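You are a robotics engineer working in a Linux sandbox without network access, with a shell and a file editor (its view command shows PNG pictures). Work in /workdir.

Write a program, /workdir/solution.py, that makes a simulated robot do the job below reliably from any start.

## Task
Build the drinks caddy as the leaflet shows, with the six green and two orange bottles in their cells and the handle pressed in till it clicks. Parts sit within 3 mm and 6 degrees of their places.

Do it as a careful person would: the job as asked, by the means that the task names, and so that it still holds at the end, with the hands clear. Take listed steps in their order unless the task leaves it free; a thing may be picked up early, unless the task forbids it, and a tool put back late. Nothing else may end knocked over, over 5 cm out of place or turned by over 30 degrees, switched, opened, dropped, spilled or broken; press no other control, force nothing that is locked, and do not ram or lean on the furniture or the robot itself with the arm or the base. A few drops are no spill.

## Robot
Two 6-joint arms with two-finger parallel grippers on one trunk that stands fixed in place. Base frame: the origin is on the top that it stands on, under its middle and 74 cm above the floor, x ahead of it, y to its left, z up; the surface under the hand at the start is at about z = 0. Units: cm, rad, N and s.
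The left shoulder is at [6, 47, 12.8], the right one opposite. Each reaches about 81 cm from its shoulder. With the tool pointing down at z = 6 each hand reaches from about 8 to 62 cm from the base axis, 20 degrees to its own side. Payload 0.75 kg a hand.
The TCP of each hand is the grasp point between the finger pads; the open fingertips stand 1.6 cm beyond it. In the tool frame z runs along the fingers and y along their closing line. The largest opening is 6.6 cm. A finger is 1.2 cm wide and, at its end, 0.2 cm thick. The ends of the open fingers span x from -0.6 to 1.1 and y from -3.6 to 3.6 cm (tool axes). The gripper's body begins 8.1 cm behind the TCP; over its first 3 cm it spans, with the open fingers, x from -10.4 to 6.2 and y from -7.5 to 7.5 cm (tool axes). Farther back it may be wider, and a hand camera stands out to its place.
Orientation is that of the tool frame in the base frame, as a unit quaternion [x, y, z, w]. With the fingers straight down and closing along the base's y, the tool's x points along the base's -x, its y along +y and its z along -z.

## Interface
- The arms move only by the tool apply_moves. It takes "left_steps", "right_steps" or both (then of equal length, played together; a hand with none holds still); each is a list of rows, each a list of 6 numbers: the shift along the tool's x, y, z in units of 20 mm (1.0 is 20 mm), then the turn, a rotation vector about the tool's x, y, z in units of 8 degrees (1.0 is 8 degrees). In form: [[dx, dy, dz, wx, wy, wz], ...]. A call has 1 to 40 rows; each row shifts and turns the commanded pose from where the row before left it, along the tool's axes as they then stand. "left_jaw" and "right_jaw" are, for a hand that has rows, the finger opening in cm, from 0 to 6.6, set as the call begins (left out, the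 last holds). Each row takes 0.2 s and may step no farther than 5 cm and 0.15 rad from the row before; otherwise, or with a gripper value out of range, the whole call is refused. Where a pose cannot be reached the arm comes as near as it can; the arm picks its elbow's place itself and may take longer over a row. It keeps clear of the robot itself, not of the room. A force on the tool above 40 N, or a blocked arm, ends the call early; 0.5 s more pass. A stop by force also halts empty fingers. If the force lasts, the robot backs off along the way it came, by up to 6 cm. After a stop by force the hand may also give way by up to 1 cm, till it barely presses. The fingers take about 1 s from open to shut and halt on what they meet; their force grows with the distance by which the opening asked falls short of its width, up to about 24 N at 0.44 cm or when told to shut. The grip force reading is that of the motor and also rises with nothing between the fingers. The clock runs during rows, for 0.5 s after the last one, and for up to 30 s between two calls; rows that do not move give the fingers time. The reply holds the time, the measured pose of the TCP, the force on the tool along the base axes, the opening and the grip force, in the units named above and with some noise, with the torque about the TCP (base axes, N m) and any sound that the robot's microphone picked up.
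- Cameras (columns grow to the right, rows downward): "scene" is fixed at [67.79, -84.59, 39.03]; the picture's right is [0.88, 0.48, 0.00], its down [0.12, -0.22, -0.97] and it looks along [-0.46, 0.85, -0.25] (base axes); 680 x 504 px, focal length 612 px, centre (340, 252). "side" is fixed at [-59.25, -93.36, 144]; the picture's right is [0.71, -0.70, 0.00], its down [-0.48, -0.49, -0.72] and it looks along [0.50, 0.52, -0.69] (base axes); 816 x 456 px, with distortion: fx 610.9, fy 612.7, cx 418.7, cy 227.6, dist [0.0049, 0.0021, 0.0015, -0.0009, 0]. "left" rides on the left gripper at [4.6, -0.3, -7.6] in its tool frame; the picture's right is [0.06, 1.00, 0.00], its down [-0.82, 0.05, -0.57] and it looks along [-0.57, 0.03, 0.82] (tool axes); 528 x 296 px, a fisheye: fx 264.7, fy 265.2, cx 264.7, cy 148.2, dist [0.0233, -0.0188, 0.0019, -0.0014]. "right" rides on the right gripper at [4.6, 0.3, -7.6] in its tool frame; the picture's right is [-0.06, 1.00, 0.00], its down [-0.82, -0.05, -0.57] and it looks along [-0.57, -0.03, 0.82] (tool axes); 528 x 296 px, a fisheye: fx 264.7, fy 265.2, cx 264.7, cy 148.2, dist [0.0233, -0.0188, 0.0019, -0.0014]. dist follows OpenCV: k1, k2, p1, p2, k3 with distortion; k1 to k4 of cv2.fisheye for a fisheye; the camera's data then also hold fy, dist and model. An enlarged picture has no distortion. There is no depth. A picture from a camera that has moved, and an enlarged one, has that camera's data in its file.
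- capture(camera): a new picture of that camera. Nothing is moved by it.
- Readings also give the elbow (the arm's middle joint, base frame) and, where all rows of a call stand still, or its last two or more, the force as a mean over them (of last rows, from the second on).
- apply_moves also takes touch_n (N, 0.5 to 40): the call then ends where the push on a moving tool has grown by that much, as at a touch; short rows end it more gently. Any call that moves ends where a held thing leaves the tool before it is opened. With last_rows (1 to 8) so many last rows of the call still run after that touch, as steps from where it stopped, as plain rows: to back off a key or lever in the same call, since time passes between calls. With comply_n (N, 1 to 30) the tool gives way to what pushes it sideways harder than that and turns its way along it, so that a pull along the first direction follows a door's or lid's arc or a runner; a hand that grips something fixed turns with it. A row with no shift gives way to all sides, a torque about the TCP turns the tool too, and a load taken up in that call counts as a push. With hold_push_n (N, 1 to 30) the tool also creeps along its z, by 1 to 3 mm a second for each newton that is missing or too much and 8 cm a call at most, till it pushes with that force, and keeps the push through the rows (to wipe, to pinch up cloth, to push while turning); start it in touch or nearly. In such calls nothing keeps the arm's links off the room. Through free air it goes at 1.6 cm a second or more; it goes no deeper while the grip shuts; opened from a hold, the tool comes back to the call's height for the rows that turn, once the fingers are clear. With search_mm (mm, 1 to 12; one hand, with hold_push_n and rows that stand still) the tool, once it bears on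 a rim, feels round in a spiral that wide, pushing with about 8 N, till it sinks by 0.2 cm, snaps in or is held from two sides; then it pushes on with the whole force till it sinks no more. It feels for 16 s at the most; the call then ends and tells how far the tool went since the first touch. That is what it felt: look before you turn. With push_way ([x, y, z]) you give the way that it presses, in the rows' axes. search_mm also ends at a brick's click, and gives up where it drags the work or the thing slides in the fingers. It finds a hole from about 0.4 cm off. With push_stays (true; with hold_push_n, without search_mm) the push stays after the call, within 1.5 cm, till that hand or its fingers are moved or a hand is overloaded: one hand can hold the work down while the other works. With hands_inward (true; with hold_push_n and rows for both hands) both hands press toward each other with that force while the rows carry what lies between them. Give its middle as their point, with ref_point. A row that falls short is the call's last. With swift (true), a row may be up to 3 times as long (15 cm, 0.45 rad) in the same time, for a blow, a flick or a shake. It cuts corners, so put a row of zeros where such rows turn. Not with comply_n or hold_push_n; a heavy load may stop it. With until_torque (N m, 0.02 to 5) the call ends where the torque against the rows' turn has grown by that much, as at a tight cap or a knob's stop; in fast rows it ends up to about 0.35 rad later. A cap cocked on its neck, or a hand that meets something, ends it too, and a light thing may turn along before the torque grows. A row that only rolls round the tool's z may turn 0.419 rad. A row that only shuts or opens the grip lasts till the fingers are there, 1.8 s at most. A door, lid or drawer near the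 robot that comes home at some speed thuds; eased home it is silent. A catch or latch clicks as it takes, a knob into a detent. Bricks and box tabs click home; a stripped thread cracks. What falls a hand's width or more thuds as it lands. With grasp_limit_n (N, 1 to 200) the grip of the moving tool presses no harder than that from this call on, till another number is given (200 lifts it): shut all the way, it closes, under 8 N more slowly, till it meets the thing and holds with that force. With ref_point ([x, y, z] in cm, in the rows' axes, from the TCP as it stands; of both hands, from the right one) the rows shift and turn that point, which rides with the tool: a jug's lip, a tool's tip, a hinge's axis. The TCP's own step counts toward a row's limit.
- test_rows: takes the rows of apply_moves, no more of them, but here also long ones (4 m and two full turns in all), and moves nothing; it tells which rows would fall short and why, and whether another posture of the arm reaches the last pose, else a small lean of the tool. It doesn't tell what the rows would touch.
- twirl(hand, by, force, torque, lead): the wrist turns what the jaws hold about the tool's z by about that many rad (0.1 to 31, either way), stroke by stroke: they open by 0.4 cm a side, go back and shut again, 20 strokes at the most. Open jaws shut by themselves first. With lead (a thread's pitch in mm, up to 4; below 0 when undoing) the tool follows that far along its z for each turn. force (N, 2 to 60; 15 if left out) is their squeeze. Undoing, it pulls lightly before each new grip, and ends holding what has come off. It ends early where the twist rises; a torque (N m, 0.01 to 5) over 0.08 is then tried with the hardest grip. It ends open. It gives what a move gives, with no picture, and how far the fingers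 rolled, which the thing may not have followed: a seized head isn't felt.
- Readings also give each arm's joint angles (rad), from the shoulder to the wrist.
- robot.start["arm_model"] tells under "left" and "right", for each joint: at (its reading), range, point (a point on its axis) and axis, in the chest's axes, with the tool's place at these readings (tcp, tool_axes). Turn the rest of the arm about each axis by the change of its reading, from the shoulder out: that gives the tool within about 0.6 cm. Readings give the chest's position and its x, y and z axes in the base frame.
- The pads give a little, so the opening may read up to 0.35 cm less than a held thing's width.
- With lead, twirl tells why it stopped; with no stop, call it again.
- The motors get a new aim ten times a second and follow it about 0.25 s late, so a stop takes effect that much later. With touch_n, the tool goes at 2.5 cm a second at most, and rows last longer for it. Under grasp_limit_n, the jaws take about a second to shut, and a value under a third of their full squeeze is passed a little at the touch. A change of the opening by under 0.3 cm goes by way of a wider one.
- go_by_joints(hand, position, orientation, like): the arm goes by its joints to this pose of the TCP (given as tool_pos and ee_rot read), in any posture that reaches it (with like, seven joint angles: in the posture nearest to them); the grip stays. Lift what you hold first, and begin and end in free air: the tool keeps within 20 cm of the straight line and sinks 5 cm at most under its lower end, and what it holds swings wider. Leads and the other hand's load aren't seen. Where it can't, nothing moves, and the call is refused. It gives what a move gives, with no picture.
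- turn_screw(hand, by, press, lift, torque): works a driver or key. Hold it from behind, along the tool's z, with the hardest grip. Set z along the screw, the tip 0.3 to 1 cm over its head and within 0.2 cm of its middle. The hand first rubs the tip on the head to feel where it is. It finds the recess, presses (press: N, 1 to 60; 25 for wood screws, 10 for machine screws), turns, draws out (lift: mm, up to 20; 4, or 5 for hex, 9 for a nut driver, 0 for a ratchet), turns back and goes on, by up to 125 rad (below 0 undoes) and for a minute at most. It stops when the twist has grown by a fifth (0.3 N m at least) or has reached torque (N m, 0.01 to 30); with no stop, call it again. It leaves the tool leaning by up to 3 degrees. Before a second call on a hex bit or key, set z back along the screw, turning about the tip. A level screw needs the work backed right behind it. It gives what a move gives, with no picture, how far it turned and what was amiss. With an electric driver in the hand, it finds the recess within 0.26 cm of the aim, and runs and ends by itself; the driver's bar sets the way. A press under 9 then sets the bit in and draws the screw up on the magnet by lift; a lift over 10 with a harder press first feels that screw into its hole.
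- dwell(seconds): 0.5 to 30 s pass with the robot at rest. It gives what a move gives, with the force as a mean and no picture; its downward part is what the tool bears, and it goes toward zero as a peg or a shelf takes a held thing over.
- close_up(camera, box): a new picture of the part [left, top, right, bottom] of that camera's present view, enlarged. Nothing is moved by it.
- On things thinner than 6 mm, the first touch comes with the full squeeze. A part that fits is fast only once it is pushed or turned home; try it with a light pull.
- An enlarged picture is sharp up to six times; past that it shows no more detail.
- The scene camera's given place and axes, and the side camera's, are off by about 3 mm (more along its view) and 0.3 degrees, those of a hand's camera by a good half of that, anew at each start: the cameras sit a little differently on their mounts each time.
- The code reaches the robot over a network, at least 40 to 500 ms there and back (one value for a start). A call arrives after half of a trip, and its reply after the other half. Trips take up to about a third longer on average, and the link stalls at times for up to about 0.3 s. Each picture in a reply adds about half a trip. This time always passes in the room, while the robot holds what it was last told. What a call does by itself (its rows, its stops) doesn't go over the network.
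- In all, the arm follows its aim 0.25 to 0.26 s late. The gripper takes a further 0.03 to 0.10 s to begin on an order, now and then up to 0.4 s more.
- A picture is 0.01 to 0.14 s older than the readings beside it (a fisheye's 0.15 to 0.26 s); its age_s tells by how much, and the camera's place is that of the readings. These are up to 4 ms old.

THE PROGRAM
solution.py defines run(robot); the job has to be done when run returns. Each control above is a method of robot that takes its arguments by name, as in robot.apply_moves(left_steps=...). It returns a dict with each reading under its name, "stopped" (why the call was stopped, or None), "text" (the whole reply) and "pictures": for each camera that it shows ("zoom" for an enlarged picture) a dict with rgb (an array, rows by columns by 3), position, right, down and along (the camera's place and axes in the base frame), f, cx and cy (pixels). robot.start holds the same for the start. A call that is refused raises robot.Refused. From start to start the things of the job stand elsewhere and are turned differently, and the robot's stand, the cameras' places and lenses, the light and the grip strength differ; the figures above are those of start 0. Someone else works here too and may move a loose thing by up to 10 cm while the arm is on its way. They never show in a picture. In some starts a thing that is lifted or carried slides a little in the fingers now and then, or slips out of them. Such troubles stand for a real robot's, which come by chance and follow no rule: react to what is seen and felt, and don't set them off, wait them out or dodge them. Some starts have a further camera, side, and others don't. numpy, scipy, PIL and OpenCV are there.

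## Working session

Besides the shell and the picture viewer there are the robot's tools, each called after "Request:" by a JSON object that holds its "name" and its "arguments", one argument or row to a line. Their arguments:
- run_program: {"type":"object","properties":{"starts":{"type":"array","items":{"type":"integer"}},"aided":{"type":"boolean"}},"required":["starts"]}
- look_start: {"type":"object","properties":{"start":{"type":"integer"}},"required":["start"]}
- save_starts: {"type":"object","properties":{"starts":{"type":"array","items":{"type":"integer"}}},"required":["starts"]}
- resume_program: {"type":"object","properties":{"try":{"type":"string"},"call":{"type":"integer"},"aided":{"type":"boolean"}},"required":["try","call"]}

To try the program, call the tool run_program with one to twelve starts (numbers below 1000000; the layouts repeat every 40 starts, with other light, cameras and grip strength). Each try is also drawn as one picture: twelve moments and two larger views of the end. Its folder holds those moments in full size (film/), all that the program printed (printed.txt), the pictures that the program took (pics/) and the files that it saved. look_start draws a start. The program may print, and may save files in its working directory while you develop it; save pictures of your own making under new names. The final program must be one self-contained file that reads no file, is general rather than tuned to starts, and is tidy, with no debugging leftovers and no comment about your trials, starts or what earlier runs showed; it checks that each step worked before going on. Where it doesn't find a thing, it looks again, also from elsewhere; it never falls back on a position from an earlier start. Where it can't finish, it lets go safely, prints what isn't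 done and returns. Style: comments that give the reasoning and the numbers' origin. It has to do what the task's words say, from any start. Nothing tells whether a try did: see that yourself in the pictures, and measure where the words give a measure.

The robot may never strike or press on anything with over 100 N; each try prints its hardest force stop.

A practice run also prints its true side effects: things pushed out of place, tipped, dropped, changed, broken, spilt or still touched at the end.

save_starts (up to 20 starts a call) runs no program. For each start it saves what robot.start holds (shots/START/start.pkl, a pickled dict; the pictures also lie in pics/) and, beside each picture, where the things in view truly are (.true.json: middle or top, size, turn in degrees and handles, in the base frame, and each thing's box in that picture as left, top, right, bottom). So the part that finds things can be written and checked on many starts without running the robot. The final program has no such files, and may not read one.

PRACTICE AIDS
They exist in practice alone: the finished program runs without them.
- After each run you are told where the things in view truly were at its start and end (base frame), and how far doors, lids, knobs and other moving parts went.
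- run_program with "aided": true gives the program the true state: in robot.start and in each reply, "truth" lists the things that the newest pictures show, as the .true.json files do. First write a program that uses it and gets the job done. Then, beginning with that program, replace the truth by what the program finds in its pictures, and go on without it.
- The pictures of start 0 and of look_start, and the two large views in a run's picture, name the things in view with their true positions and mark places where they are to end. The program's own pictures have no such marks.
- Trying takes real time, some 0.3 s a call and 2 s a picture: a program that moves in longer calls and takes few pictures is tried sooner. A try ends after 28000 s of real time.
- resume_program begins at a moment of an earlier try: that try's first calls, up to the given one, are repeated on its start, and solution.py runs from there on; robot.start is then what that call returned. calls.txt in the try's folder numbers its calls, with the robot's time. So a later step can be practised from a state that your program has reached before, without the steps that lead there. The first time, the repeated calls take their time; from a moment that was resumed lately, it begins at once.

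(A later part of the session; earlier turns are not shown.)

```bash
cd /workdir && cat src/i_plan.py src/j_build.py
```

```text
# --------------------------------------------------------------------------
# Planning: ways through the clutter, grips, and posts to watch from
# --------------------------------------------------------------------------

LEVERS = np.array([45, 40, 35, 22, 22, 14])     # about how far a radian of each joint moves the hand, cm
NO_BALLS = np.zeros((0, 4))
BACK_OFF = pose(-5.0 * Z)                       # where the tool stands before a grip and after letting go


def effort(first, second):
    return norm((second - first) * LEVERS, axis=-1)


def postures_near(arm, angles, count, spread, rng):
    """Postures above and around a given one; a held thing stays upright in them."""
    tool = arm.tool.parent.pose @ arm.kinematics.chain(angles + arm.tool.offsets)[0]
    inward = unit((arm.kinematics.shoulder - tool[:3, 3]) * (1, 1, 0))
    size, up, back, stray = rng.random((4, count, 1))
    shift = spread * size * (up * Z + 0.7 * back ** 2 * inward + 0.5 * stray * rng.normal(size=(count, 3)))
    near = arm.solve(pose(tool[:3, 3] + shift, turn(size * stray * rng.normal(size=(count, 1)) * Z) @ tool[:3, :3]))
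    if not arm.held:
        near[::2] = (angles + spread * size * (0.5 * stray * rng.normal(size=(count, 6)) - np.eye(6)[1]) / LEVERS)[::2]
    return np.vstack([angles, near[arm.reaches(near)]])


def route(world, arm, goal):
    """Postures that lead to the goal by a short way with room to spare; None if there is no way."""
    ends, rng = np.array([arm.tool.angles, goal]), np.random.default_rng(0)
    others, load, opening = world.other(arm).balls()[0], arm.load(), max(arm.width, arm.opening)

    def room(angles):
        return world.gaps(arm.balls(angles, opening, load), others, [arm.held]).min(1)

    end_room = room(ends)

    def cost(first, second):
        length = effort(first, second)
        path = np.linspace(first, second, 2 + int(length / 1.5))
        gaps = room(path)
        # Only next to an end may the way be as tight as that end is.
        if (gaps < np.minimum(0.8, (end_room - 0.25 + 0.05 * effort(path[:, None], ends)).min(1))).any():
            return np.inf
        strain = 2 * np.maximum(3.5 - gaps, 0) ** 2
        if arm.held:
            upright = (arm.kinematics.chain(path)[0] @ arm.held.local)[:, 2, 2]
            strain += 30 * np.maximum(0.95 - upright, 0)
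        return length * (1 + strain.mean())

    for count, spread in ((40, 25), (160, 40)):
        outs, ins = (postures_near(arm, end, count, spread, rng) for end in ends)
        legs = np.add.outer([cost(ends[0], via) for via in outs], [cost(via, goal) for via in ins])
        legs[1:] += 4                   # each stop on the way costs a little
        legs[:, 1:] += 4
        bounds = legs + effort(outs[:, None], ins)
        best, vias = np.inf, None
        # Raised vias are likelier to see each other, so they are tried sooner.
        heights = np.add.outer(*(arm.kinematics.chain(side)[0][:, 2, 3] for side in (outs, ins)))
        for index in np.r_[0, np.argsort(bounds, None)[:count], np.argsort(bounds - 3 * heights, None)[:2 * count]]:
            a, b = np.unravel_index(index, bounds.shape)
            if bounds[a, b] < best:
                total = legs[a, b] + cost(outs[a], ins[b])
                if total < best:
                    best, vias = total, [outs[a]] * bool(a) + [ins[b]] * bool(b) + [goal]
        if vias:
            note('  route', arm.side, len(vias), best, effort(*ends), end_room, min(room(np.linspace(a, b, 30)).min() for a, b in zip([ends[0]] + vias, vias)))  #DEV
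            return vias
    return None


class Handling:
    """How a kind of part is held."""

    def __init__(self, grips, width, opening, lift):
        """grips: (place in the part, roll about its x, lean in the fingers' plane in degrees, cost)."""
        self.grips = np.array([pose(place, turn(roll * DEG * X) @ turn((180 - lean) * DEG * Y))
                               for place, roll, lean, _ in grips])
        self.costs = np.array([cost + (lean / 30) ** 2 for _, _, lean, cost in grips])
        self.width, self.opening, self.lift = width, opening, lift


# A divider is pinched at its top edge, beside the middle, where the crossing one will be.
PLATE_HANDLING = Handling([((x, 0, PLATE_HEIGHT - 0.7), 0, lean, abs(x) - 2.4)
                           for x in (-2.4, 2.4, -3.8, 3.8) for lean in range(-50, 51, 10)], PLATE_THICKNESS, 3.2, 3.5)
# A bottle hangs by its cap, which leaves room for the fingers among full cells.
BOTTLE_HANDLING = Handling([((0, 0, BOTTLE_HEIGHT - 0.6), 0, lean, 0.5 * (lean < 0))
                            for lean in range(-80, 81, 10)], 2 * CAP_RADIUS, 5.6, 3.0)
# The handle is held in the middle of its bar, from above or, for more reach, from the side.
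HANDLE_HANDLING = Handling([((0, 0, BAR_LEVEL), roll, lean, 0.5 * bool(roll))
                            for roll in (0, -90, 90) for lean in range(-40, 41, 10)], 1.9, 5.0, 5.0)


def grip_costs(world, arm, part, frame, rise):
    """How awkward each grip is on a part at this pose, and lifted from it by rise.

    Gives the costs and, for each, the best of the turns that leave the part looking the same.
    """
    handling = part.handling
    turns = flat_pose(0, 0, np.arange(0, 2 * np.pi - 0.01, part.shape.period))
    tools = ((frame @ turns)[:, None] @ handling.grips).reshape(-1, 4, 4)
    angles = np.array([arm.solve(station) for station in (tools, tools @ BACK_OFF, shifted(tools, rise * Z))])
    able = arm.reaches(angles, 0.04).all(0) & (np.ptp(angles, axis=0).max(1) < 1.0)
    costs = np.full(len(tools), np.inf)
    if able.any():
        angles = angles[:, able]
        balls = arm.balls(angles.reshape(-1, 6), handling.opening).reshape(3, able.sum(), -1, 4)
        gaps = world.gaps(balls, NO_BALLS, [part]).min(0)
        own = part.shape.distance(apply(inverse(frame), balls[0, ..., :3])) - balls[0, ..., 3]
        body = gaps[:, 2 * len(FINGER_BALLS):].min(1)
        strain = (np.maximum(3 - body, 0) ** 2 + 4 * np.maximum(1 - gaps.min(1), 0)
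                  + 10 * np.maximum(0.35 - arm.kinematics.slack(angles).min(0), 0)
                  + 0.3 * np.abs(angles[0, :, 3]) + 0.15 * np.abs(angles[0, :, 5]))
        costs[able] = np.where((np.minimum(gaps, own).min(1) > 0.2) & (body > 0.5), strain, np.inf)
    costs = costs.reshape(len(turns), -1)
    return costs.min(0), turns[costs.argmin(0)]


def pointing(bearing, lean):
    """Tool axes with the camera facing along a bearing and the fingers leaning that way from straight down."""
    return turn_about(Z, bearing) @ turn_about(Y, np.pi - lean)


def lookouts(world, arm, groups, busy, but):
    """Postures from which a hand's camera sees each group of points, best first.

    busy holds the other arm's balls at each station of its work, first where it is to be watched.
    """
    camera, target = world.cameras[arm.side], np.mean([points.mean(0) for points in groups], axis=0)
    toward = target - arm.kinematics.shoulder
    aside, slope, distance = np.array(list(itertools.product(
        np.arange(-75, 76, 15) * DEG, np.arange(20, 66, 15) * DEG, (32, 40, 50, 62)))).T
    # The view is widest 21 degrees off the fingers' axis, level with their tips.
    axes = pointing(np.arctan2(toward[1], toward[0]) + aside, (90 - 21) * DEG - slope)
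    sight = axes @ turn(-21 * DEG * Y)[:, 2]
    angles = arm.solve(pose(target - distance[:, None] * sight - axes @ camera.local[:3, 3], axes))
    angles = np.vstack([arm.tool.angles, angles[arm.reaches(angles, 0.05)]])
    balls = arm.balls(angles, OPEN)
    free = world.gaps(balls, np.vstack(busy) + (0, 0, 0, 3)).min(1) > 3
    eyes = arm.tool.parent.pose @ arm.kinematics.chain(angles + arm.tool.offsets)[0] @ camera.local
    scores = []
    for posture, eye, own in zip(angles[free], eyes[free], balls[free]):
        shares = [(camera.lens.shows(camera.lens.project(apply(inverse(eye), points)))
                   & ~world.hidden(eye[:3, 3], points, np.vstack([own, busy[0], FIXED_BALLS]), but)).mean()
                  for points in groups]
        scores.append(np.prod(shares) ** (1 / len(groups)) - 0.008 * norm(eye[:3, 3] - target)
                      - 0.01 * np.sqrt(effort(posture, arm.tool.angles)))
    note('  lookouts', len(scores), max(scores, default=-9.0))  #DEV
    return angles[free][np.argsort(scores)[::-1]]


# --------------------------------------------------------------------------
# The job
# --------------------------------------------------------------------------

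# Where a hand looks round from, above everything on the table: distance from
# its shoulder, and the bearings of the arm and of the camera toward the middle.
SURVEY_HEIGHT = 34
SURVEY = ((38, 55, 30), (27, 80, 75), (24, 40, 30), (11, 0, 80), (11, 0, 35), (11, 0, -5))


class Seat:
    """Where a part is to be set down: a pose in the caddy, or on the table, and how deep it goes in."""

    def __init__(self, parent, local, depth):
        self.parent, self.local, self.depth = parent, local, depth

    @property
    def pose(self):
        return self.parent.pose @ self.local if self.parent else self.local

    def turned(self, turning):
        return Seat(self.parent, self.local @ turning, self.depth)


class Move:
    """The best way for one arm to bring a part to a seat, from the grips' costs at both ends."""

    def __init__(self, arm, part, seat, taking, leaving):
        costs = part.handling.costs + taking[0] + leaving[0]
        best = costs.argmin()
        self.arm, self.part, self.cost = arm, part, costs[best]
        self.grip, self.turning = part.handling.grips[best], taking[1][best]
        self.place, self.seat = seat, seat.turned(leaving[1][best])

    def grip_pose(self):
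        return self.part.pose @ self.turning @ self.grip


HOVER = 1.5                     # height over a seat's mouth at which a part is lined up


class Builder:
    def __init__(self, robot):
        self.world = world = World(robot)
        for parts, handling in (([world.long] + world.shorts, PLATE_HANDLING), ([world.handle], HANDLE_HANDLING),
                                (world.greens + world.oranges, BOTTLE_HANDLING)):
            for part in parts:
                part.handling = handling

    # ---- looking

    def survey_postures(self, arm):
        inward = -np.sign(arm.kinematics.shoulder[1]) * DEG
        return [arm.kinematics.solve(pose(turn(inward * waist * Z) @ (reach, 0, SURVEY_HEIGHT - arm.kinematics.shoulder[2]),
                                          pointing(inward * bearing, 0.0))) for reach, waist, bearing in SURVEY]

    def survey(self):
        world, shots = self.world, []

        def capture(camera):
            picture = world.robot.capture(camera=camera.name)["pictures"][camera.name]
            camera.learn_tint(picture)
            shots.append((camera, picture, [arm.tool.angles for arm in world.arms]))

        for arm in world.arms:
            reach = (arm.tool.pose[:3, 3] - arm.kinematics.shoulder) * (1, 1, 0)
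            arm.glide(shifted(arm.tool.pose, max(0, 31 - arm.tool.pose[2, 3]) * Z - unit(reach) * max(0, norm(reach) - 42)), BRISK)
        for arm in world.arms:
            for posture in self.survey_postures(arm):
                arm.follow([posture], BRISK)
                capture(world.cameras[arm.side])
        for camera in world.fixed_cameras:
            capture(camera)
        views = []
        for camera, picture, postures in shots:
            views.append(View(picture, camera, world.arms))
            views[-1].postures = postures
        find_missing(world, views)
        self.record('survey')  #DEV

    def record(self, what):  #DEV
        keep('state', what, [(t.name, t.known, t.pose) for t in self.world.things], {n: c.pose for n, c in self.world.cameras.items()}, self.world.robot_balls())  #DEV

    def views_of(self, points, cameras=None):
        views = [self.world.shoot(camera, points) for camera in cameras or self.world.cameras.values()]
        return [view for view in views if view]

    # ---- moving

    def travel(self, arm, goal):
        if effort(arm.tool.angles, goal) < 0.3:
            return
        if not arm.reaches(goal, -0.6 * JOINT_SLACK):
            raise Trouble("the %s arm can't reach that far" % arm.side)
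        vias = route(self.world, arm, goal)
        if not vias:
            raise Trouble("there is no free way for the %s arm" % arm.side)
        arm.follow(vias, BRISK)

    def park(self, arm):
        self.travel(arm, self.survey_postures(arm)[-2])

    def watch(self, move):
        """Posts the other hand where its camera will see the part over its seat."""
        world, arm, part = self.world, move.arm, move.part
        hover = shifted(move.seat.pose, (move.seat.depth + HOVER) * Z)
        stations = arm.solve(np.array([hover @ move.grip, move.seat.pose @ move.grip, move.grip_pose(),
                                       move.grip_pose() @ BACK_OFF]))
        stations = np.vstack([stations, np.linspace(stations[0], stations[3], 6)[1:-1], arm.tool.angles])
        busy = arm.balls(stations, part.handling.width, moved_balls(inverse(move.grip), part.shape.balls))
        groups = [apply(hover, part.shape.balls[:, :3]), world.caddy.points()[::6]]
        watcher = world.other(arm)
        watcher.opening = OPEN
        for posture in lookouts(world, watcher, groups, busy, [part, world.caddy])[:4]:
            with contextlib.suppress(Trouble):
                return self.travel(watcher, posture)
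        self.park(watcher)

    def take(self, move):
        world, arm, part = self.world, move.arm, move.part
        arm.opening = OPEN
        self.travel(arm, arm.solve(move.grip_pose() @ BACK_OFF))
        views = self.views_of(part.points())
        refine(world, views, [thing for thing in (world.caddy, part.parent) if thing])
        support = track(world, views, part, part, (standing(0.03, 0.002), standing(1.0, 0.1)))
        self.record('before ' + part.name)  #DEV
        if support < 0.3:
            raise Trouble("the %s isn't where it was" % part.name)
        arm.opening = part.handling.opening
        arm.glide(move.grip_pose() @ pose(-2.8 * Z))
        arm.glide(move.grip_pose())
        arm.settle(move.grip_pose(), 0.15)
        slid = twist_of(inverse(arm.tool.pose) @ move.grip_pose()) * (1, 0, 1, 0, 1, 0)
        arm.set_jaws(0.0)
        note('grip', part.name, arm.width, slid, twist_of(inverse(arm.tool.pose) @ move.grip_pose()))  #DEV
        if not -0.45 < arm.width - part.handling.width < 0.3:
            raise Trouble("the fingers missed the " + part.name)
        arm.hold.reset(twist_pose(slid), gripped(0.15, 0.02), arm.tool)
        part.put(inverse(move.grip), evenly(0, 0), arm.hold)
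        arm.held = part
        arm.glide(shifted(arm.tool.pose, part.handling.lift * Z))

    def check_load(self, arm, seat, nudge):
        """Measures the held part and the caddy against each other in all cameras."""
        world, part = self.world, arm.held
        views = self.views_of(np.vstack([part.points(), world.caddy.points()[::6]]) if seat.parent else part.points())
        if seat.parent:
            track(world, views, world.caddy, world.caddy, (standing(nudge, nudge / 12), standing(1.5, 0.1)))
        support = track(world, views, part, arm.hold, (gripped(0.05, 0.01), gripped(0.8, 0.15)))
        self.record('load ' + part.name)  #DEV
        note('  miss', self.miss(arm, seat), 'hold', twist_of(arm.hold.local) / evenly(1, DEG))  #DEV
        return support

    def miss(self, arm, seat):  #DEV
        return twist_of(inverse(seat.pose) @ arm.held.pose) / evenly(1, DEG)  #DEV

    def lower(self, arm, seat, heights):
        """Lowers the held part through heights over its seat till something bears it; gives the height reached."""
        for height in heights:
            reply = arm.glide(arm.holding_at(shifted(seat.pose, height * Z)), SLOW, height > seat.depth + 0.15)
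            reached = (inverse(seat.pose) @ arm.held.pose)[2, 3]
            note('  lower', height, self.miss(arm, seat), arm.force, [l for l in reply['text'].split('\n') if not l.startswith(('left', 'right', 'chest', 't:'))])  #DEV
            if reached > height + 0.45:
                break
        return reached

    def leave(self, move):
        world, arm, part, seat = self.world, move.arm, move.part, move.seat
        self.travel(arm, arm.solve(arm.holding_at(shifted(seat.pose, (seat.depth + HOVER) * Z))))
        for attempt in range(3):
            self.check_load(arm, seat, 0.2 if attempt else 0.03)
            arm.settle(arm.holding_at(shifted(seat.pose, (seat.depth + HOVER) * Z)), 0.2, 2)
            heights = np.r_[seat.depth + np.array([1.0, 0.6, 0.25]), np.arange(seat.depth - 0.6, 0.3, -0.9), -0.3, -0.6]
            if self.lower(arm, seat, heights) < 0.5:
                break
            self.check_load(arm, seat, 0.2)  #DEV
            if part is world.handle:  #DEV
                self.lower(arm, seat, [self.miss(arm, seat)[2] - 1.0])  #DEV
                self.lower(arm, seat, [self.miss(arm, seat)[2] - 1.6])  #DEV
                break  #DEV
            arm.glide(arm.holding_at(shifted(seat.pose, (seat.depth + HOVER) * Z)))
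        else:
            raise Trouble("the %s won't go in" % part.name)
        self.check_load(arm, seat, 0.2)
        arm.set_jaws(part.handling.opening)
        arm.held = None
        if seat.parent:
            part.put(seat.local, (0.1, 0.1, 0.05, 0.015, 0.015, 0.005), seat.parent)
        else:
            part.put(flat_pose(*part.pose[:2, 3], 0), standing(0.4, 0))
        arm.glide(arm.tool.pose @ BACK_OFF)

    def carry_out(self, move):
        note('MOVE', move.part.name, move.arm.side, move.cost, move.part.pose[:2, 3], move.seat.pose[:2, 3], move.grip[:3, 3], move.grip[:3, 2])  #DEV
        self.watch(move)
        self.take(move)
        self.leave(move)

    # ---- choosing

    def direct_moves(self, parts, seats):
        """For each part and seat, the better arm's move."""
        world = self.world
        taking = {(arm, part): grip_costs(world, arm, part, part.pose, part.handling.lift)
                  for arm in world.arms for part in parts}
        leaving = {(arm, seat): grip_costs(world, arm, parts[0], seat.pose, seat.depth + HOVER)
                   for arm in world.arms for seat in seats}
        moves = [[min((Move(arm, part, seat, taking[arm, part], leaving[arm, seat]) for arm in world.arms),
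                      key=lambda move: move.cost) for seat in seats] for part in parts]
        return moves, taking, leaving

    def relay(self, parts, seats, taking, leaving):
        """The move that sets a bottle down on the table where an arm can go on with it to a seat."""
        world, options = self.world, []
        spots = TABLE_GRID[14:56:2, 40:104:2].reshape(-1, 3)
        column = np.array([(0, 0, z, BOTTLE_RADIUS) for z in (3, 8, 14)])
        room = world.gaps(np.pad(spots, ((0, 0), (0, 1)))[:, None] + column, NO_BALLS, floor=False).min(1)
        stretch = np.max([norm(spots - arm.kinematics.shoulder * (1, 1, 0), axis=1) for arm in world.arms], axis=0)
        merit = np.where(room > 2, 2 * room - stretch, -np.inf)
        for _ in range(8):
            if np.isinf(merit.max()):
                break
            spot = Seat(None, pose(spots[merit.argmax()]), 0.0)
            merit[norm(spots - spot.pose[:3, 3], axis=1) < 7] = -np.inf
            there = {arm: grip_costs(world, arm, parts[0], spot.pose, parts[0].handling.lift) for arm in world.arms}
            onward = min(Move(arm, parts[0], seat, there[arm], leaving[arm, seat]).cost for arm, seat in leaving)
            for arm, part in taking:
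                move = Move(arm, part, spot, taking[arm, part], there[arm])
                move.cost += onward
                options.append(move)
        return min(options, key=lambda move: move.cost, default=None)

    def next_move(self, parts, seats):
        moves, taking, leaving = self.direct_moves(parts, seats)
        costs = np.array([[move.cost for move in row] for row in moves])
        bottles = parts[0].handling is BOTTLE_HANDLING
        limit = 8.0 if bottles else 50.0
        paired = [moves[a][b] for a, b in zip(*linear_sum_assignment(np.minimum(costs, limit))) if costs[a, b] < limit]
        note('costs', costs.min(1), costs.min(0))  #DEV
        if paired:
            # The seat farthest from its arm comes first, before nearer parts stand in the way.
            return max(paired, key=lambda move: norm(move.seat.pose[:3, 3] - move.arm.kinematics.shoulder))
        move = self.relay(parts, seats, taking, leaving) if bottles else None
        if not move or np.isinf(move.cost):
            raise Trouble("no arm can bring a %s to its place" % parts[0].name)
        return move

    def steps(self):
        world = self.world
        caddy = world.caddy
        end = 1 if caddy.pose[1, 0] < 0 else -1
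        cells = [Seat(caddy, pose((end * x * PITCH, y * PITCH, BOARD)), PLATE_HEIGHT)
                 for x in (-1.5, -0.5, 0.5, 1.5) for y in (-0.5, 0.5)]
        return [([world.long], [Seat(caddy, pose(BOARD * Z), RIM - BOARD)]),
                (list(world.shorts), [Seat(caddy, flat_pose(x, 0, np.pi / 2, BOARD), PLATE_HEIGHT) for x in (-PITCH, 0, PITCH)]),
                (list(world.greens), cells[:6]), (list(world.oranges), cells[6:]),
                ([world.handle], [Seat(caddy, pose(SOCKET_FLOOR * Z), SOCKET_TOP - SOCKET_FLOOR)])]

    def build(self):
        self.survey()
        for parts, seats in self.steps():
            while parts:
                move = self.next_move(parts, seats)
                self.carry_out(move)
                if move.place in seats:
                    parts.remove(move.part)
                    seats.remove(move.place)
        for arm in self.world.arms:
            self.park(arm)


def run(robot):
    try:
        Builder(robot).build()
    except Trouble as trouble:
        print("Not done:", trouble)
```

```bash
cd /workdir && cat dev/plansim.py dev/common.py dev/log.py dev/build.py dev/surv.py dev/lay.py dev/mont.py
```

```text
"""Runs the planning on an ideal robot with true places (no vision, no physics)."""
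from surv import *
import common
class Ideal:
    def __init__(s,n):
        s.start=pickle.load(open(f'shots/{n}/start.pkl','rb'));s.rows=0
def send(self,commands):
    self.robot.rows+=len(commands)+3;self.command=commands[-1];return {'text':''}
def play(self,path,free=True):
    T=self.kinematics.chain(np.vstack([self.tool.angles,path]))[0];st=np.array([twist_of(x) for x in inverse(T[:-1])@T[1:]])
    assert norm(st[:,:3],axis=1).max()<4.3 and norm(st[:,3:],axis=1).max()<.125
    self.send(list(path));self.tool.read(path[-1]);self.width=self.opening or self.width;return {'text':''}
def jaws(self,o): self.opening=o;self.width=o or B.cur.handling.width
Arm.send=send;Arm.play=play;Arm.set_jaws=jaws
common.refine=common.track=lambda *a,**k:1.
class B(Builder):
    def views_of(s,*a,**k): return []
    def survey(s):
        w=s.world;put_truth(w,s.T);w.leaflet.put(flat_pose(*s.leaf,0),standing(0,0))
    def carry_out(s,m):
        B.cur=m.part;s.out.append('%s%s%d:%.0f'%(m.part.name[0] if m.seat.parent else '>',m.arm.side[0].upper(),round(np.degrees(np.arcsin(m.grip[0,2]))),m.cost));super().carry_out(m)
if __name__=='__main__':
  for n in map(int,[a for a in sys.argv[1:] if a!='-v']):
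    N=[];common.note=print if '-v' in sys.argv else lambda *a:N.append(a)
    r=Ideal(n);b=B(r);b.T=truth(n);b.out=[];t=time.time()
    put_truth(b.world,b.T);P=np.vstack([x.points() for x in [b.world.long,b.world.rack]]);S=b.world.stand.points()
    y=max(38,P[:,1].max()-12);b.leaf=(max(66,P[:,0].max()+12,S[S[:,1]>y-23][:,0].max(initial=0)+11),y)
    try: b.build();res='ok'
    except Trouble as e: res='FAIL '+str(e)
    print(n,res,' '.join(b.out),'| %ds cpu %ds'%(r.rows*.2,time.time()-t),'gap %.1f'%min([a[-1] for a in N if a[0]=='  route']+[9]),'look %.2f'%min([a[-1] for a in N if a[0]=='  lookouts']+[9]),flush=True)
import sys,os,glob,json,pickle,time
sys.path.insert(0,'/workdir/dev')
for _f in sorted(glob.glob('/workdir/src/*.py')): exec(compile(open(_f).read(),_f,'exec'))
def note(*a): pass
def keep(*a): pass
from mont import mont
np.set_printoptions(precision=2,suppress=True,linewidth=170)
def load_run(d):
    L=pickle.load(open(d+'/log.pkl','rb'));fs=sorted(glob.glob(d+'/pics/*.png'),key=lambda f:int(os.path.basename(f).split('_')[0]))
    for c,p in L[0][2]['pictures'].items(): p['file']=f'{d}/pics/000_{c}.png'
    fs=[f for f in fs if not os.path.basename(f).startswith('000_')];k=0
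    for n,a,r in L[1:]:
        for c,p in r['pictures'].items():
            if k<len(fs):
                assert fs[k].endswith(c+'.png'),(fs[k],c);p['file']=fs[k]
            k+=1
    return L
def with_rgb(p):
    p=dict(p);p['rgb']=np.ascontiguousarray(cv2.imread(p['file'])[...,::-1]);return p
def cam_pose(p):
    U,_,V=np.linalg.svd(np.c_[p['right'],p['down'],p['along']]);return pose(p['position'],U@V)
nothing=lambda P:np.zeros(len(P),bool)
def draw(im,lens,shape,placed,hidden=nothing,col=(255,0,255),k=1):
    t=Trace(lens,shape,placed,hidden,4.0)
    for p in t.pixels: cv2.circle(im,tuple(np.rint(((p+.5)*k-.5)*16).astype(int)),8,col,-1,cv2.LINE_AA,4)
import pickle as _pickle
_notes=[];_kept=[];_robot=None
def note(*a):
    with np.printoptions(precision=2,suppress=True,linewidth=200):
        _notes.append('[%d] '%(len(_robot.log)-1 if _robot else 0)+' '.join('%.2f'%x if isinstance(x,(float,np.floating)) else str(x) for x in a))
def keep(*a): _kept.append((len(_robot.log)-1 if _robot else 0,)+a)
class Logged:
    """Development only: records every call and reply."""
    def __init__(s,robot):
        s._r=robot;s.start=robot.start;s.Refused=robot.Refused;s.log=[('start',{},s._slim(robot.start))]
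    def _slim(s,r):
        r=dict(r);r['pictures']={k:{a:b for a,b in v.items() if a!='rgb'} for k,v in r.get('pictures',{}).items()};return r
    def __getattr__(s,n):
        def f(**k):
            r=getattr(s._r,n)(**k);s.log.append((n,k,s._slim(r)));return r
        return f
    def save(s):
        _pickle.dump(s.log,open('log.pkl','wb'));_pickle.dump(_kept,open('kept.pkl','wb'));open('notes.txt','w').write('\n'.join(_notes)+'\n')
"""build.py [final | dev EXTRA.py ...]"""
import sys,glob,re
src=''.join(open(f).read() for f in sorted(glob.glob('/workdir/src/*.py')))
if sys.argv[1]=='final':
    src=''.join(l for l in src.splitlines(True) if not l.rstrip().endswith('#DEV'))
else:
    src+='\n'+open('/workdir/dev/log.py').read()
    for f in sys.argv[2:]: src+='\n'+open(f).read()
    src+='''
_run=run
def run(robot):
    global _robot
    _robot=robot=Logged(robot)
    try: _run(robot)
    except BaseException:
        import traceback;note(traceback.format_exc());raise
    finally: robot.save()
'''
open('/workdir/solution.py','w').write(src)
print(len(src.splitlines()),'lines')
from common import *
from lay import truth
class Fake:
    def __init__(s,start):
        s.start=dict(start);s.start['pictures']={k:with_rgb(v) for k,v in start['pictures'].items()}
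TABLE=np.array([(x,y,0) for x in np.arange(10,62,2.) for y in np.arange(-46,48,2.)])
def table_tints(cam,p):
    lens=Lens(p);px=lens.project(apply(inverse(camera_pose(p)),TABLE));px=px[lens.shows(px)]
    rgb=sample(cv2.blur(np.float32(p['rgb']),(3,3)),px[None])[0];g=rgb.sum(1)
    return tints(rgb[g>0.8*np.percentile(g,90)])
def load(d,skip=()):
    L=load_run(d);w=World(Fake(L[0][2]));shots=[]
    for n,a,r in L[1:]:
        if n=='apply_moves':
            for arm in w.arms: arm.read(r)
        elif a['camera'] not in skip:
            p=with_rgb(list(r['pictures'].values())[0]);cam=w.cameras[a['camera']]
            if n=='capture': cam.table_tints.append(table_tints(cam,p))
            shots.append((cam,p,[arm.tool.angles for arm in w.arms]))
    V=[]
    for cam,p,q in shots:
        for arm,x in zip(w.arms,q): arm.tool.read(x)
        V.append(w.view_of(cam,p));V[-1].file=p['file']
    return w,V,truth(int(d.split('start')[1])%40)
def put_truth(w,T,s=0.1):
    g=lambda n:sorted([t for t in T if n in t['name']],key=lambda t:t['centre'][0])
    for n,things,z in(('drinks',[w.caddy],0),('divider holder',[w.rack],0),('caddy handle',[w.stand],0),('caddy handle',[w.handle],.8),('long',[w.long],.8),('short',w.shorts,.8),('lime',w.greens,0),('orange',w.oranges,0)):
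        for t,th in zip(g(n),things): th.put(flat_pose(*t['centre'][:2],t['yaw']*DEG,z),standing(s,.01))
def overlay(w,v,things=None,k=1):
    im=cv2.imread(v.file)
    if k!=1: im=cv2.resize(im,None,fx=k,fy=k,interpolation=cv2.INTER_CUBIC)
    with w.as_in(v):
        for t in things or w.known([w.leaflet]): draw(im,v.lens,t.shape,inverse(v.camera.pose)@t.pose,w.hider(v.camera,t),k=k)
    return im
def calibrate(w,V,show=False):
    for things in([w.caddy],w.known()):
        for v in V:
            if v.camera.arm: v.camera.arm.tool.loosen(np.full(6,.002))
            o=[]
            for t in things:
                m=w.match(v,t)
                if m:
                    o.append('%s %.2f/%d'%(t.name[:2]+t.name[-2:],m.support,m.count))
                    if m.support>.5 and m.count>40: w.accept(v,t,m)
            if show: print(os.path.basename(v.file),*o)
if __name__=='__main__':
    w,V,T=load(sys.argv[1]);put_truth(w,T);t=time.time();calibrate(w,V,True);print(time.time()-t)
    for c in w.cameras.values(): print(c.name,np.median(np.vstack(c.table_tints),0))
    mont([overlay(w,v) for v in V[:15]],'view/a.png',3,528)
import json,glob,pickle,numpy as np
def truth(s):
    T={}
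    for f in glob.glob(f'/workdir/shots/{s}/pics/*.true.json'):
        for t in json.load(open(f))['things']:
            T[(t['name'],tuple(t.get('centre',t.get('top',[0]))))]=t
    return list(T.values())
if __name__=='__main__':
  for s in range(40):
    T=truth(s); d=pickle.load(open(f'shots/{s}/start.pkl','rb'))
    print(s,list(d['pictures']),d['pictures']['scene']['position'],d['pictures']['scene']['f'],d['pictures']['scene']['rgb'].shape,d['pictures']['left']['rgb'].shape,d['pictures']['left']['f'],d['pictures']['left'].get('model'),d['chest position'],d['arm_model']['left']['point'][1])
    for t in sorted(T,key=lambda t:t['name']):
        if 'bottle' in t['name']: continue
        print('    ',t['name'],t['centre'],t['size'],t['yaw'],{k:v for k,v in t.items() if k not in('name','centre','size','yaw','box','tilt')})
    print('    ',[(t['name'][0],t['centre'][:2]) for t in T if 'bottle' in t['name']],set(tuple(t['size']) for t in T if 'bottle' in t['name']))
import cv2,numpy as np,sys,os
def mont(files,out,cols,w=None,rot=False):
    ims=[cv2.imread(f) if isinstance(f,str) else f for f in files]
    if rot: ims=[np.ascontiguousarray(i[::-1,::-1]) for i in ims]
    if w: ims=[cv2.resize(i,(w,int(i.shape[0]*w/i.shape[1])),interpolation=cv2.INTER_AREA if w<i.shape[1] else cv2.INTER_CUBIC) for i in ims]
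    H=max(i.shape[0] for i in ims);W=max(i.shape[1] for i in ims)
    rows=(len(ims)+cols-1)//cols
    hs=[max(i.shape[0] for i in ims[r*cols:r*cols+cols]) for r in range(rows)]
    o=np.zeros((sum(hs),W*cols,3),np.uint8)
    for k,i in enumerate(ims):
        y=sum(hs[:k//cols]);x=k%cols*W
        o[y:y+i.shape[0],x:x+i.shape[1]]=i
        if isinstance(files[k],str): cv2.putText(o,os.path.basename(files[k])[:-4],(x+3,y+12),0,0.4,(0,255,255),1)
    cv2.imwrite(out,o)
if __name__=='__main__':
    mont(sys.argv[4:],sys.argv[1],int(sys.argv[2]),int(sys.argv[3]) or None)
```

View /workdir/start0/pics/000_scene.png

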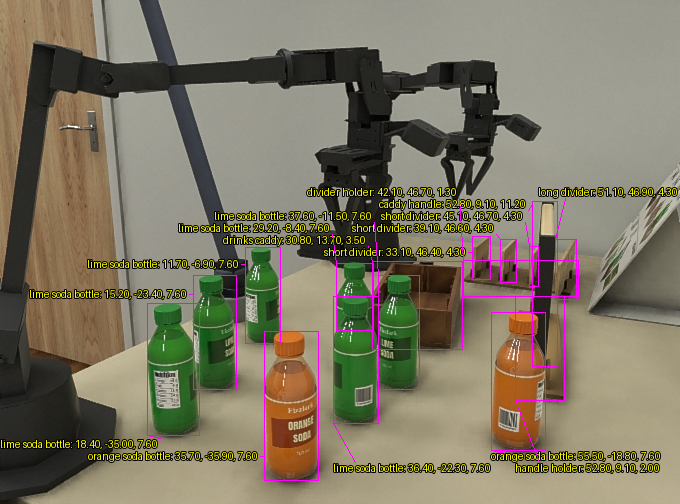

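```bash
cd /workdir && python3 dev/build.py dev
```

```text
1650 lines
```

Request:
{"name": "run_program", "arguments": {
  "starts": [0],
  "aided": true
}}

```text
start 0: the program ran to its end; ended at 368 s after 234 calls; force stops 0; side effects: dc cross2 is still touched; picture: runs/011_start0/film.png
truly, at the start (base frame, cm): drinks caddy middle [30.8, 13.7, 3.5], turned 104.0 degrees; long divider middle [51.1, 46.9, 4.3], turned -89.0 degrees; short divider middle [33.1, 46.4, 4.3], turned -89.0 degrees; short divider middle [39.1, 46.6, 4.3], turned -89.0 degrees; short divider middle [45.1, 46.7, 4.3], turned -89.0 degrees; lime soda bottle middle [37.6, -11.5, 7.6], turned -11.0 degrees; lime soda bottle middle [29.2, -8.4, 7.6], turned 173.0 degrees; lime soda bottle middle [11.7, -6.9, 7.6], turned 118.0 degrees; orange soda bottle middle [55.5, -18.8, 7.6], turned -140.0 degrees; lime soda bottle middle [15.2, -23.4, 7.6], turned 94.0 degrees; lime soda bottle middle [18.4, -35.0, 7.6], turned 159.0 degrees; lime soda bottle middle [36.4, -22.3, 7.6], turned -81.0 degrees; orange soda bottle middle [35.7, -35.9, 7.6], turned 58.0 degrees; caddy handle middle [52.8, 9.1, 11.2], turned -80.0 degrees; handle holder middle [52.8, 9.1, 2.0], turned -80.0 degrees; divider holder middle [42.1, 46.7, 1.3], turned -89.0 degrees
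truly, at the end (base frame, cm): drinks caddy middle [30.8, 13.8, 3.5], turned 104.0 degrees; long divider middle [30.8, 13.7, 4.6], turned -76.0 degrees; short divider middle [32.4, 7.6, 4.6], turned 14.0 degrees; short divider middle [30.8, 13.7, 4.6], turned 14.0 degrees; short divider middle [29.2, 19.9, 13.1], turned 14.0 degrees; lime soda bottle middle [37.6, -11.5, 7.6], turned -11.0 degrees; lime soda bottle middle [29.2, -8.4, 7.6], turned 173.0 degrees; lime soda bottle middle [11.7, -6.9, 7.6], turned 118.0 degrees; orange soda bottle middle [55.5, -18.8, 7.6], turned -140.0 degrees; lime soda bottle middle [15.2, -23.4, 7.6], turned 94.0 degrees; lime soda bottle middle [18.4, -35.0, 7.6], turned 159.0 degrees; lime soda bottle middle [36.4, -22.3, 7.6], turned -81.0 degrees; orange soda bottle middle [35.7, -35.9, 7.6], turned 58.0 degrees; caddy handle middle [52.8, 9.1, 11.2], turned -80.0 degrees; handle holder middle [52.8, 9.1, 2.0], turned -80.0 degrees; divider holder middle [41.9, 46.7, 1.3], turned -88.0 degrees
Not done: the short divider won't go in
```

View /workdir/runs/011_start0/film.png

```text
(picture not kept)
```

```bash
cd /workdir && grep -v -e place -e 'found?' runs/011_start0/notes.txt | cut -c1-170 | head -190
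```

```text
[28] costs [0.28] [0.28]
[28] MOVE long divider left 0.28 [50.73 46.73] [30.48 13.57] [2.4 0.  6.3] [ 0.  0. -1.]
[28]   lookouts 41 0.38
[28]   route right 1 95.08 95.08 [5. 5.] 5.00
[30]   route left 1 51.63 51.61 [5.   3.42] 3.42
[35]   track long divider 0.03 0.67
[35]   track long divider 1.00 0.67
[37]   settle [-0.04  0.17 -0.19] [-0.11 -0.33 -0.  ]
[38]   settle [ 0.1  -0.02  0.12] [0.08 0.06 0.03]
[39]   settle [0.01 0.03 0.11] [-0.09  0.04  0.15]
[40] grip long divider 0.53 [-0.01 -0.   -0.11  0.   -0.   -0.  ] [-0.01 -0.02 -0.03  0.   -0.   -0.  ]
[41]   route left 3 99.90 44.07 [1.48 1.51] 1.48
[46]   track caddy 0.03 0.78
[46]   track caddy 1.50 0.78
[46]   track long divider 0.05 0.76
[46]   track long divider 0.80 0.76
[46]   miss [-0.15  0.37  6.99  1.47  0.53  0.22] hold [-0.04 -0.   -0.11  0.27  0.19 -0.17]
[46]   settle [ 0.09  0.21 -0.07] [-1.47  0.54 -0.21]
[47]   settle [-0.09  0.1   0.19] [-0.5   0.15 -0.11]
[49]   lower 6.40 [ 0.05  0.04  6.69  0.21 -0.02 -0.05] [-0.3 -1.3  1.7] []
[50]   lower 6.00 [ 0.02 -0.07  5.98 -0.26  0.12 -0.16] [-0.6 -1.   1.6] []
[51]   lower 5.65 [-0.07  0.14  5.69  0.09  0.13  0.05] [ 2.4 -3.2  1.5] []
[52]   lower 4.80 [ 0.07  0.01  4.9   0.26 -0.36 -0.08] [ 0.4 -0.6  2.1] []
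[53]   lower 3.90 [ 0.36  0.1   4.12  0.49 -1.01 -0.1 ] [ 0.9 -3.3  4.2] []
[54]   lower 3.00 [ 0.55  0.06  3.22  0.36 -1.3  -0.05] [ 1.  -4.2  3.2] []
[55]   lower 2.10 [ 0.57  0.11  2.94  0.62 -1.7  -0.1 ] [ 1.3 -4.9 13.1] []
[59]   track caddy 0.20 0.76
[59]   track caddy 1.50 0.76
[59]   track long divider 0.05 0.31
[59]   track long divider 0.80 0.73
[59]   miss [-0.48  0.02  3.38  0.56  9.2  -0.02] hold [-0.3   0.01  0.    0.58 11.12 -0.3 ]
[64]   track caddy 0.20 0.78
[64]   track caddy 1.50 0.78
[64]   track long divider 0.05 0.74
[64]   track long divider 0.80 0.74
[64]   miss [-0.23 -0.1   6.8   0.13  0.41  0.28] hold [-0.32  0.02  0.14  0.35 11.98 -0.32]
[64]   settle [ 0.2  -0.11  0.07] [-0.19  0.41 -0.25]
[65]   settle [-0.02 -0.09  0.05] [-0.03  0.25  0.31]
[66]   lower 6.40 [ 0.09  0.07  6.67  0.26 -0.11 -0.12] [ 0.1 -0.7  1.7] []
[67]   lower 6.00 [ 0.05 -0.08  5.82 -0.19  0.06 -0.2 ] [-2.2  1.3  0. ] []
[68]   lower 5.65 [-0.05  0.18  5.76  0.06  0.11  0.08] [ 2.5 -1.6 -1. ] []
[69]   lower 4.80 [ 0.05  0.01  4.91  0.16 -0.14  0.16] [0.6 0.6 2. ] []
[70]   lower 3.90 [ 0.09  0.06  3.9   0.29 -0.27  0.19] [ 0.1 -0.1  1.1] []
[71]   lower 3.00 [ 0.05  0.06  3.04  0.23 -0.24  0.28] [ 0.2 -0.4  1.7] []
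[72]   lower 2.10 [ 0.11  0.06  2.18  0.26 -0.41  0.34] [-0.5 -1.1  1.7] []
[73]   lower 1.20 [ 0.05  0.04  1.39  0.24 -0.35  0.4 ] [ 0.2 -1.7  1.4] []
[74]   lower 0.30 [ 0.08  0.03  0.38  0.18 -0.26  0.46] [-0.2 -0.5  2.1] []
[75]   lower -0.30 [ 0.08  0.05 -0.09  0.2  -0.25  0.52] [-0.9 -1.3  3. ] []
[76]   lower -0.60 [ 0.04  0.03 -0.22  0.16 -0.14  0.53] [-1.1  1.   9.9] []
[80]   track caddy 0.20 0.77
[80]   track caddy 1.50 0.77
[80]   track long divider 0.05 0.69
[80]   track long divider 0.80 0.69
[80]   miss [-0.07 -0.   -0.07  0.27 -0.12  0.17] hold [-0.24 -0.    0.11  0.32 12.34  0.09]
[82] costs [1.25 1.24 1.22] [1.22 1.23 1.24]
[82] MOVE short divider left 1.25 [32.56 46.2 ] [31.91  7.39] [-2.4  0.   6.3] [ 0.34  0.   -0.94]
[82]   lookouts 40 0.45
[82]   route right 2 80.84 61.65 [2.23 5.  ] 2.23
[83]   route left 3 76.98 65.49 [3.73 3.08] 3.08
[88]   track short divider 0.03 0.76
[88]   track short divider 1.00 0.76
[90]   settle [-0.24  0.01  0.01] [ 0.13 -0.1   0.32]
[91]   settle [-0.06  0.08  0.04] [-0.19  0.24  0.26]
[92] grip short divider 0.51 [ 0.06 -0.   -0.04  0.   -0.   -0.  ] [ 0.03 -0.06 -0.04  0.   -0.01 -0.  ]
[93]   route left 3 138.63 92.09 [1.74 1.57] 1.57
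[99]   track caddy 0.03 0.77
[99]   track caddy 1.50 0.78
[99]   track short divider 0.05 0.75
[99]   track short divider 0.80 0.75
[99]   miss [ 1.27  0.2   8.67 -0.39 -1.57  0.69] hold [-0.28  0.05  0.05  0.44  0.5  -0.28]
[99]   settle [-1.05  0.22  0.3 ] [ 0.12 -1.57 -0.79]
[100]   settle [ 0.05 -0.13 -0.11] [ 0.03 -0.06 -0.59]
[101]   lower 8.00 [-0.2  -0.1   8.13 -0.24 -0.01  0.08] [ 1.4 -5.   0.5] []
[102]   lower 7.60 [-0.1   0.02  7.59 -0.02  0.07 -0.03] [-0.1 -0.5  2.7] []
[103]   lower 7.25 [ 0.08 -0.07  7.2   0.01  0.1   0.02] [ 0.2 -0.2  0.7] []
[104]   lower 6.40 [ 0.18  0.1   6.44  0.09 -0.16  0.37] [ 0.8 -1.   1.7] []
[105]   lower 5.50 [ 0.05  0.02  5.42  0.34 -0.02  0.26] [ 0.3 -0.8  2.3] []
[106]   lower 4.60 [ 0.08  0.06  4.68  0.02 -0.16  0.16] [ 0.  -0.7  1.9] []
[107]   lower 3.70 [ 0.05  0.15  3.61  0.42 -0.08  0.06] [0.7 0.7 1.2] []
[108]   lower 2.80 [ 0.03  0.08  2.95  0.15 -0.06  0.04] [ 0.9 -1.   2.7] []
[109]   lower 1.90 [ 0.   -0.    1.95 -0.08 -0.01 -0.  ] [-0.7 -1.3  2. ] []
[110]   lower 1.00 [ 0.06 -0.    1.11  0.01 -0.15 -0.07] [-0.4 -1.   1.5] []
[111]   lower -0.30 [ 0.09 -0.03 -0.   -0.27 -0.23  0.1 ] [ 0.7 -2.4  6.3] []
[112]   lower -0.60 [ 0.11 -0.03  0.01 -0.26 -0.29  0.08] [-0.7 -0.9  9.4] []
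[116]   track caddy 0.20 0.71
[116]   track caddy 1.50 0.71
[116]   track short divider 0.05 0.72
[116]   track short divider 0.80 0.72
[116]   miss [ 0.01 -0.1  -0.17 -0.26  0.15  0.23] hold [-0.18  0.02  0.11  0.42  0.47  0.11]
[118] costs [1.25 1.23] [1.23 1.24]
[118] MOVE short divider left 1.25 [38.6  46.37] [30.32 13.62] [-2.4  0.   6.3] [ 0.34  0.   -0.94]
[118]   lookouts 39 0.42
[118]   route left 3 118.96 89.90 [3.3  3.15] 3.15
[124]   track short divider 0.03 0.72
[124]   track short divider 1.00 0.71
[126]   settle [-0.1  -0.09  0.06] [-0.08 -0.17 -0.26]
[127] grip short divider 0.51 [ 0.1   0.   -0.06  0.    0.    0.  ] [ 0.12  0.06 -0.12  0.    0.01  0.  ]
[128]   route left 3 134.46 83.30 [1.73 1.57] 1.57
[134]   track caddy 0.03 0.77
[134]   track caddy 1.50 0.77
[134]   track short divider 0.05 0.64
[134]   track short divider 0.80 0.65
[134]   miss [ 0.45  0.02  8.68  0.2  -0.61  0.12] hold [-0.19  0.05 -0.06  0.06  1.55 -0.01]
[134]   settle [-0.4  -0.   -0.01] [-0.22 -0.6  -0.04]
[135]   settle [-0.03 -0.07 -0.17] [ 0.21  0.11 -0.36]
[136]   lower 8.00 [ 0.04 -0.03  8.09 -0.05 -0.04 -0.03] [ 0.5 -0.4  2.7] []
[137]   lower 7.60 [ 0.06  0.05  7.54 -0.05 -0.14 -0.1 ] [ 0.4 -0.4  2.3] []
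[138]   lower 7.25 [ 0.03  0.05  7.21 -0.07 -0.07 -0.03] [ 0.  -0.4  2.1] []
[139]   lower 6.40 [-0.02 -0.06  6.44  0.01  0.09 -0.19] [ 0.  -0.5  2.8] []
[140]   lower 5.50 [ 0.01 -0.14  5.48  0.06  0.05 -0.06] [ 0.1 -0.8  2. ] []
[141]   lower 4.60 [-0.1  -0.19  4.96  0.04 -0.18 -0.37] [-3.9  1.2  6.7] []
[142]   lower 3.70 [-0.5  -0.14  3.97 -0.03  0.09 -0.52] [-4.5  0.   6.5] []
[143]   lower 2.80 [-0.57 -0.16  3.52 -0.16 -0.03 -0.41] [-6.3  4.3 13.3] []
[147]   track caddy 0.20 0.73
[147]   track caddy 1.50 0.73
[147]   track short divider 0.05 0.27
[147]   track short divider 0.80 0.64
[147]   miss [  0.26  -0.12   3.99   1.1  -11.39  -0.38] hold [  0.21   0.01  -0.16  -1.18 -10.     0.44]
[152]   track caddy 0.20 0.79
[152]   track caddy 1.50 0.79
[152]   track short divider 0.05 0.64
[152]   track short divider 0.80 0.65
[152]   miss [ 0.03 -0.26  8.66 -0.58 -0.68  0.16] hold [  0.09   0.04  -0.22  -0.83 -10.9    0.12]
[152]   settle [ 0.03 -0.21 -0.14] [ 0.55 -0.68 -0.24]
[153]   settle [-0.15  0.09 -0.03] [ 0.03 -0.12 -0.16]
[154]   lower 8.00 [ 0.1   0.08  7.91 -0.11  0.04  0.23] [ 1.7 -0.9  1.2] []
[155]   lower 7.60 [ 0.2   0.02  7.58  0.15 -0.28 -0.05] [0.3 0.8 1.2] []
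[156]   lower 7.25 [ 0.01 -0.03  7.17 -0.18  0.08 -0.05] [ 1.2 -2.6  2.2] []
[157]   lower 6.40 [ 0.2   0.02  6.56  0.17 -0.29  0.03] [1.5 0.3 2.2] []
[158]   lower 5.50 [-0.01 -0.01  5.63  0.18  0.19  0.32] [-0.5  0.2  1.9] []
[159]   lower 4.60 [ 0.13  0.03  4.71  0.24 -0.14  0.19] [-0.2  0.4  1.9] []
[160]   lower 3.70 [ 0.11  0.06  3.69  0.09 -0.15  0.23] [0.6 0.2 2.3] []
[161]   lower 2.80 [ 0.11  0.05  2.87  0.09 -0.14  0.47] [0.4 1.2 2.5] []
[162]   lower 1.90 [ 0.14  0.    2.09  0.09 -0.21  0.06] [-0.6  1.3  2.8] []
[163]   lower 1.00 [ 0.06  0.04  1.13  0.02 -0.08  0.18] [0.3 0.6 1. ] []
[164]   lower -0.30 [ 0.11 -0.01 -0.05 -0.15 -0.23  0.06] [-1.   1.3  5.2] []
[165]   lower -0.60 [ 0.11 -0.02 -0.09 -0.15 -0.22  0.05] [-0.6  2.3 11.5] []
[169]   track caddy 0.20 0.75
[169]   track caddy 1.50 0.75
[169]   track short divider 0.05 0.74
[169]   track short divider 0.80 0.65
[169]   miss [-0.05 -0.03 -0.09  0.51  0.18  0.12] hold [  0.24   0.03  -0.25  -1.53 -10.66   0.3 ]
[171] costs [1.24] [1.24]
[171] MOVE short divider left 1.24 [44.36 46.6 ] [28.7  19.86] [-2.4  0.   6.3] [ 0.34  0.   -0.94]
[171]   lookouts 40 0.37
[171]   route right 1 33.88 33.88 [5. 5.] 5.00
[172]   route left 3 113.34 77.31 [2.96 3.74] 2.39
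[178]   track short divider 0.03 0.69
[178]   track short divider 1.00 0.69
[180]   settle [ 0.01 -0.05  0.06] [ 0.12 -0.24 -0.24]
[181] grip short divider 0.51 [-0.01  0.   -0.06 -0.    0.    0.  ] [-0.01  0.08 -0.15 -0.    0.01  0.  ]
[182]   route left 3 127.43 80.58 [1.67 1.57] 1.57
[188]   track caddy 0.03 0.76
[188]   track caddy 1.50 0.76
[188]   track short divider 0.05 0.71
[188]   track short divider 0.80 0.72
[188]   miss [ 0.3   0.05  8.88 -0.34 -0.62  0.22] hold [-0.24  0.05 -0.03  0.26  1.14 -0.02]
[188]   settle [-0.33  0.07 -0.25] [ 0.24 -0.62 -0.33]
[189]   settle [-0.12 -0.1   0.04] [ 0.67 -0.16 -0.05]
[190]   lower 8.00 [ 0.09  0.05  7.86  0.01  0.02 -0.41] [-0.1 -0.4  1.9] []
[191]   lower 7.60 [ 0.12  0.02  7.44 -0.03 -0.04  0.  ] [ 1.3 -0.3  1.2] []
[192]   lower 7.25 [ 0.15  0.08  7.26  0.13 -0.09  0.31] [0.8 0.1 2.3] []
[193]   lower 6.40 [ 0.05 -0.12  6.51 -0.21  0.1   0.33] [0.6 0.2 2. ] []
[194]   lower 5.50 [ 0.03 -0.13  5.56 -0.08 -0.14  0.47] [-0.3 -0.1  2.3] []
[195]   lower 4.60 [ 0.11 -0.4   5.39 -0.81 -0.37  0.04] [-4.4  1.8 16.3] []
[199]   track caddy 0.20 0.74
[199]   track caddy 1.50 0.74
[199]   track short divider 0.05 0.69
[199]   track short divider 0.80 0.69
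[199]   miss [ 0.   -0.4   5.38  0.45  0.67  0.33] hold [-0.31  0.02 -0.1  -1.06  2.29  0.07]
[204]   track caddy 0.20 0.75
[204]   track caddy 1.50 0.75
[204]   track short divider 0.05 0.72
[204]   track short divider 0.80 0.72
[204]   miss [-0.05 -0.31  8.5  -1.22  0.22  0.14] hold [-0.31  0.04 -0.08 -0.16  2.34 -0.04]
[204]   settle [ 0.04 -0.19 -0.03] [ 1.07  0.22 -0.59]
[205]   settle [-0.09 -0.05 -0.02] [0.18 0.14 0.08]
[206]   lower 8.00 [ 0.16  0.18  7.94  0.22 -0.21  0.13] [ 1.4 -0.5  2. ] []
[207]   lower 7.60 [-0.03  0.06  7.48  0.46 -0.1   0.11] [0.4 0.3 2.2] []
[208]   lower 7.25 [-0.04 -0.    7.27 -0.06 -0.14 -0.09] [ 1.9 -5.7 -0.5] []
[209]   lower 6.40 [-0.06 -0.18  6.41 -0.11  0.01 -0.58] [-0.6  0.4  1.5] []
[210]   lower 5.50 [ 0.08 -0.03  5.44  0.08 -0.19 -0.2 ] [-0.3 -0.2  1.5] []
[211]   lower 4.60 [-0.13 -0.14  4.8   0.03 -0.22 -0.35] [-3.8  0.6  6.9] []
[212]   lower 3.70 [-0.38 -0.09  3.88 -0.01  0.11 -0.5 ] [-6.6  0.6  5.8] []
[213]   lower 2.80 [-0.53 -0.18  3.42 -0.24 -0.04 -0.73] [-8.9  3.2 16.5] []
[217]   track caddy 0.20 0.73
[217]   track caddy 1.50 0.73
[217]   track short divider 0.05 0.30
[217]   track short divider 0.80 0.66
[217]   miss [  0.31  -0.06   3.85   1.25 -11.85  -0.37] hold [ 0.16  0.03 -0.16 -1.61 -9.41  0.13]
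```

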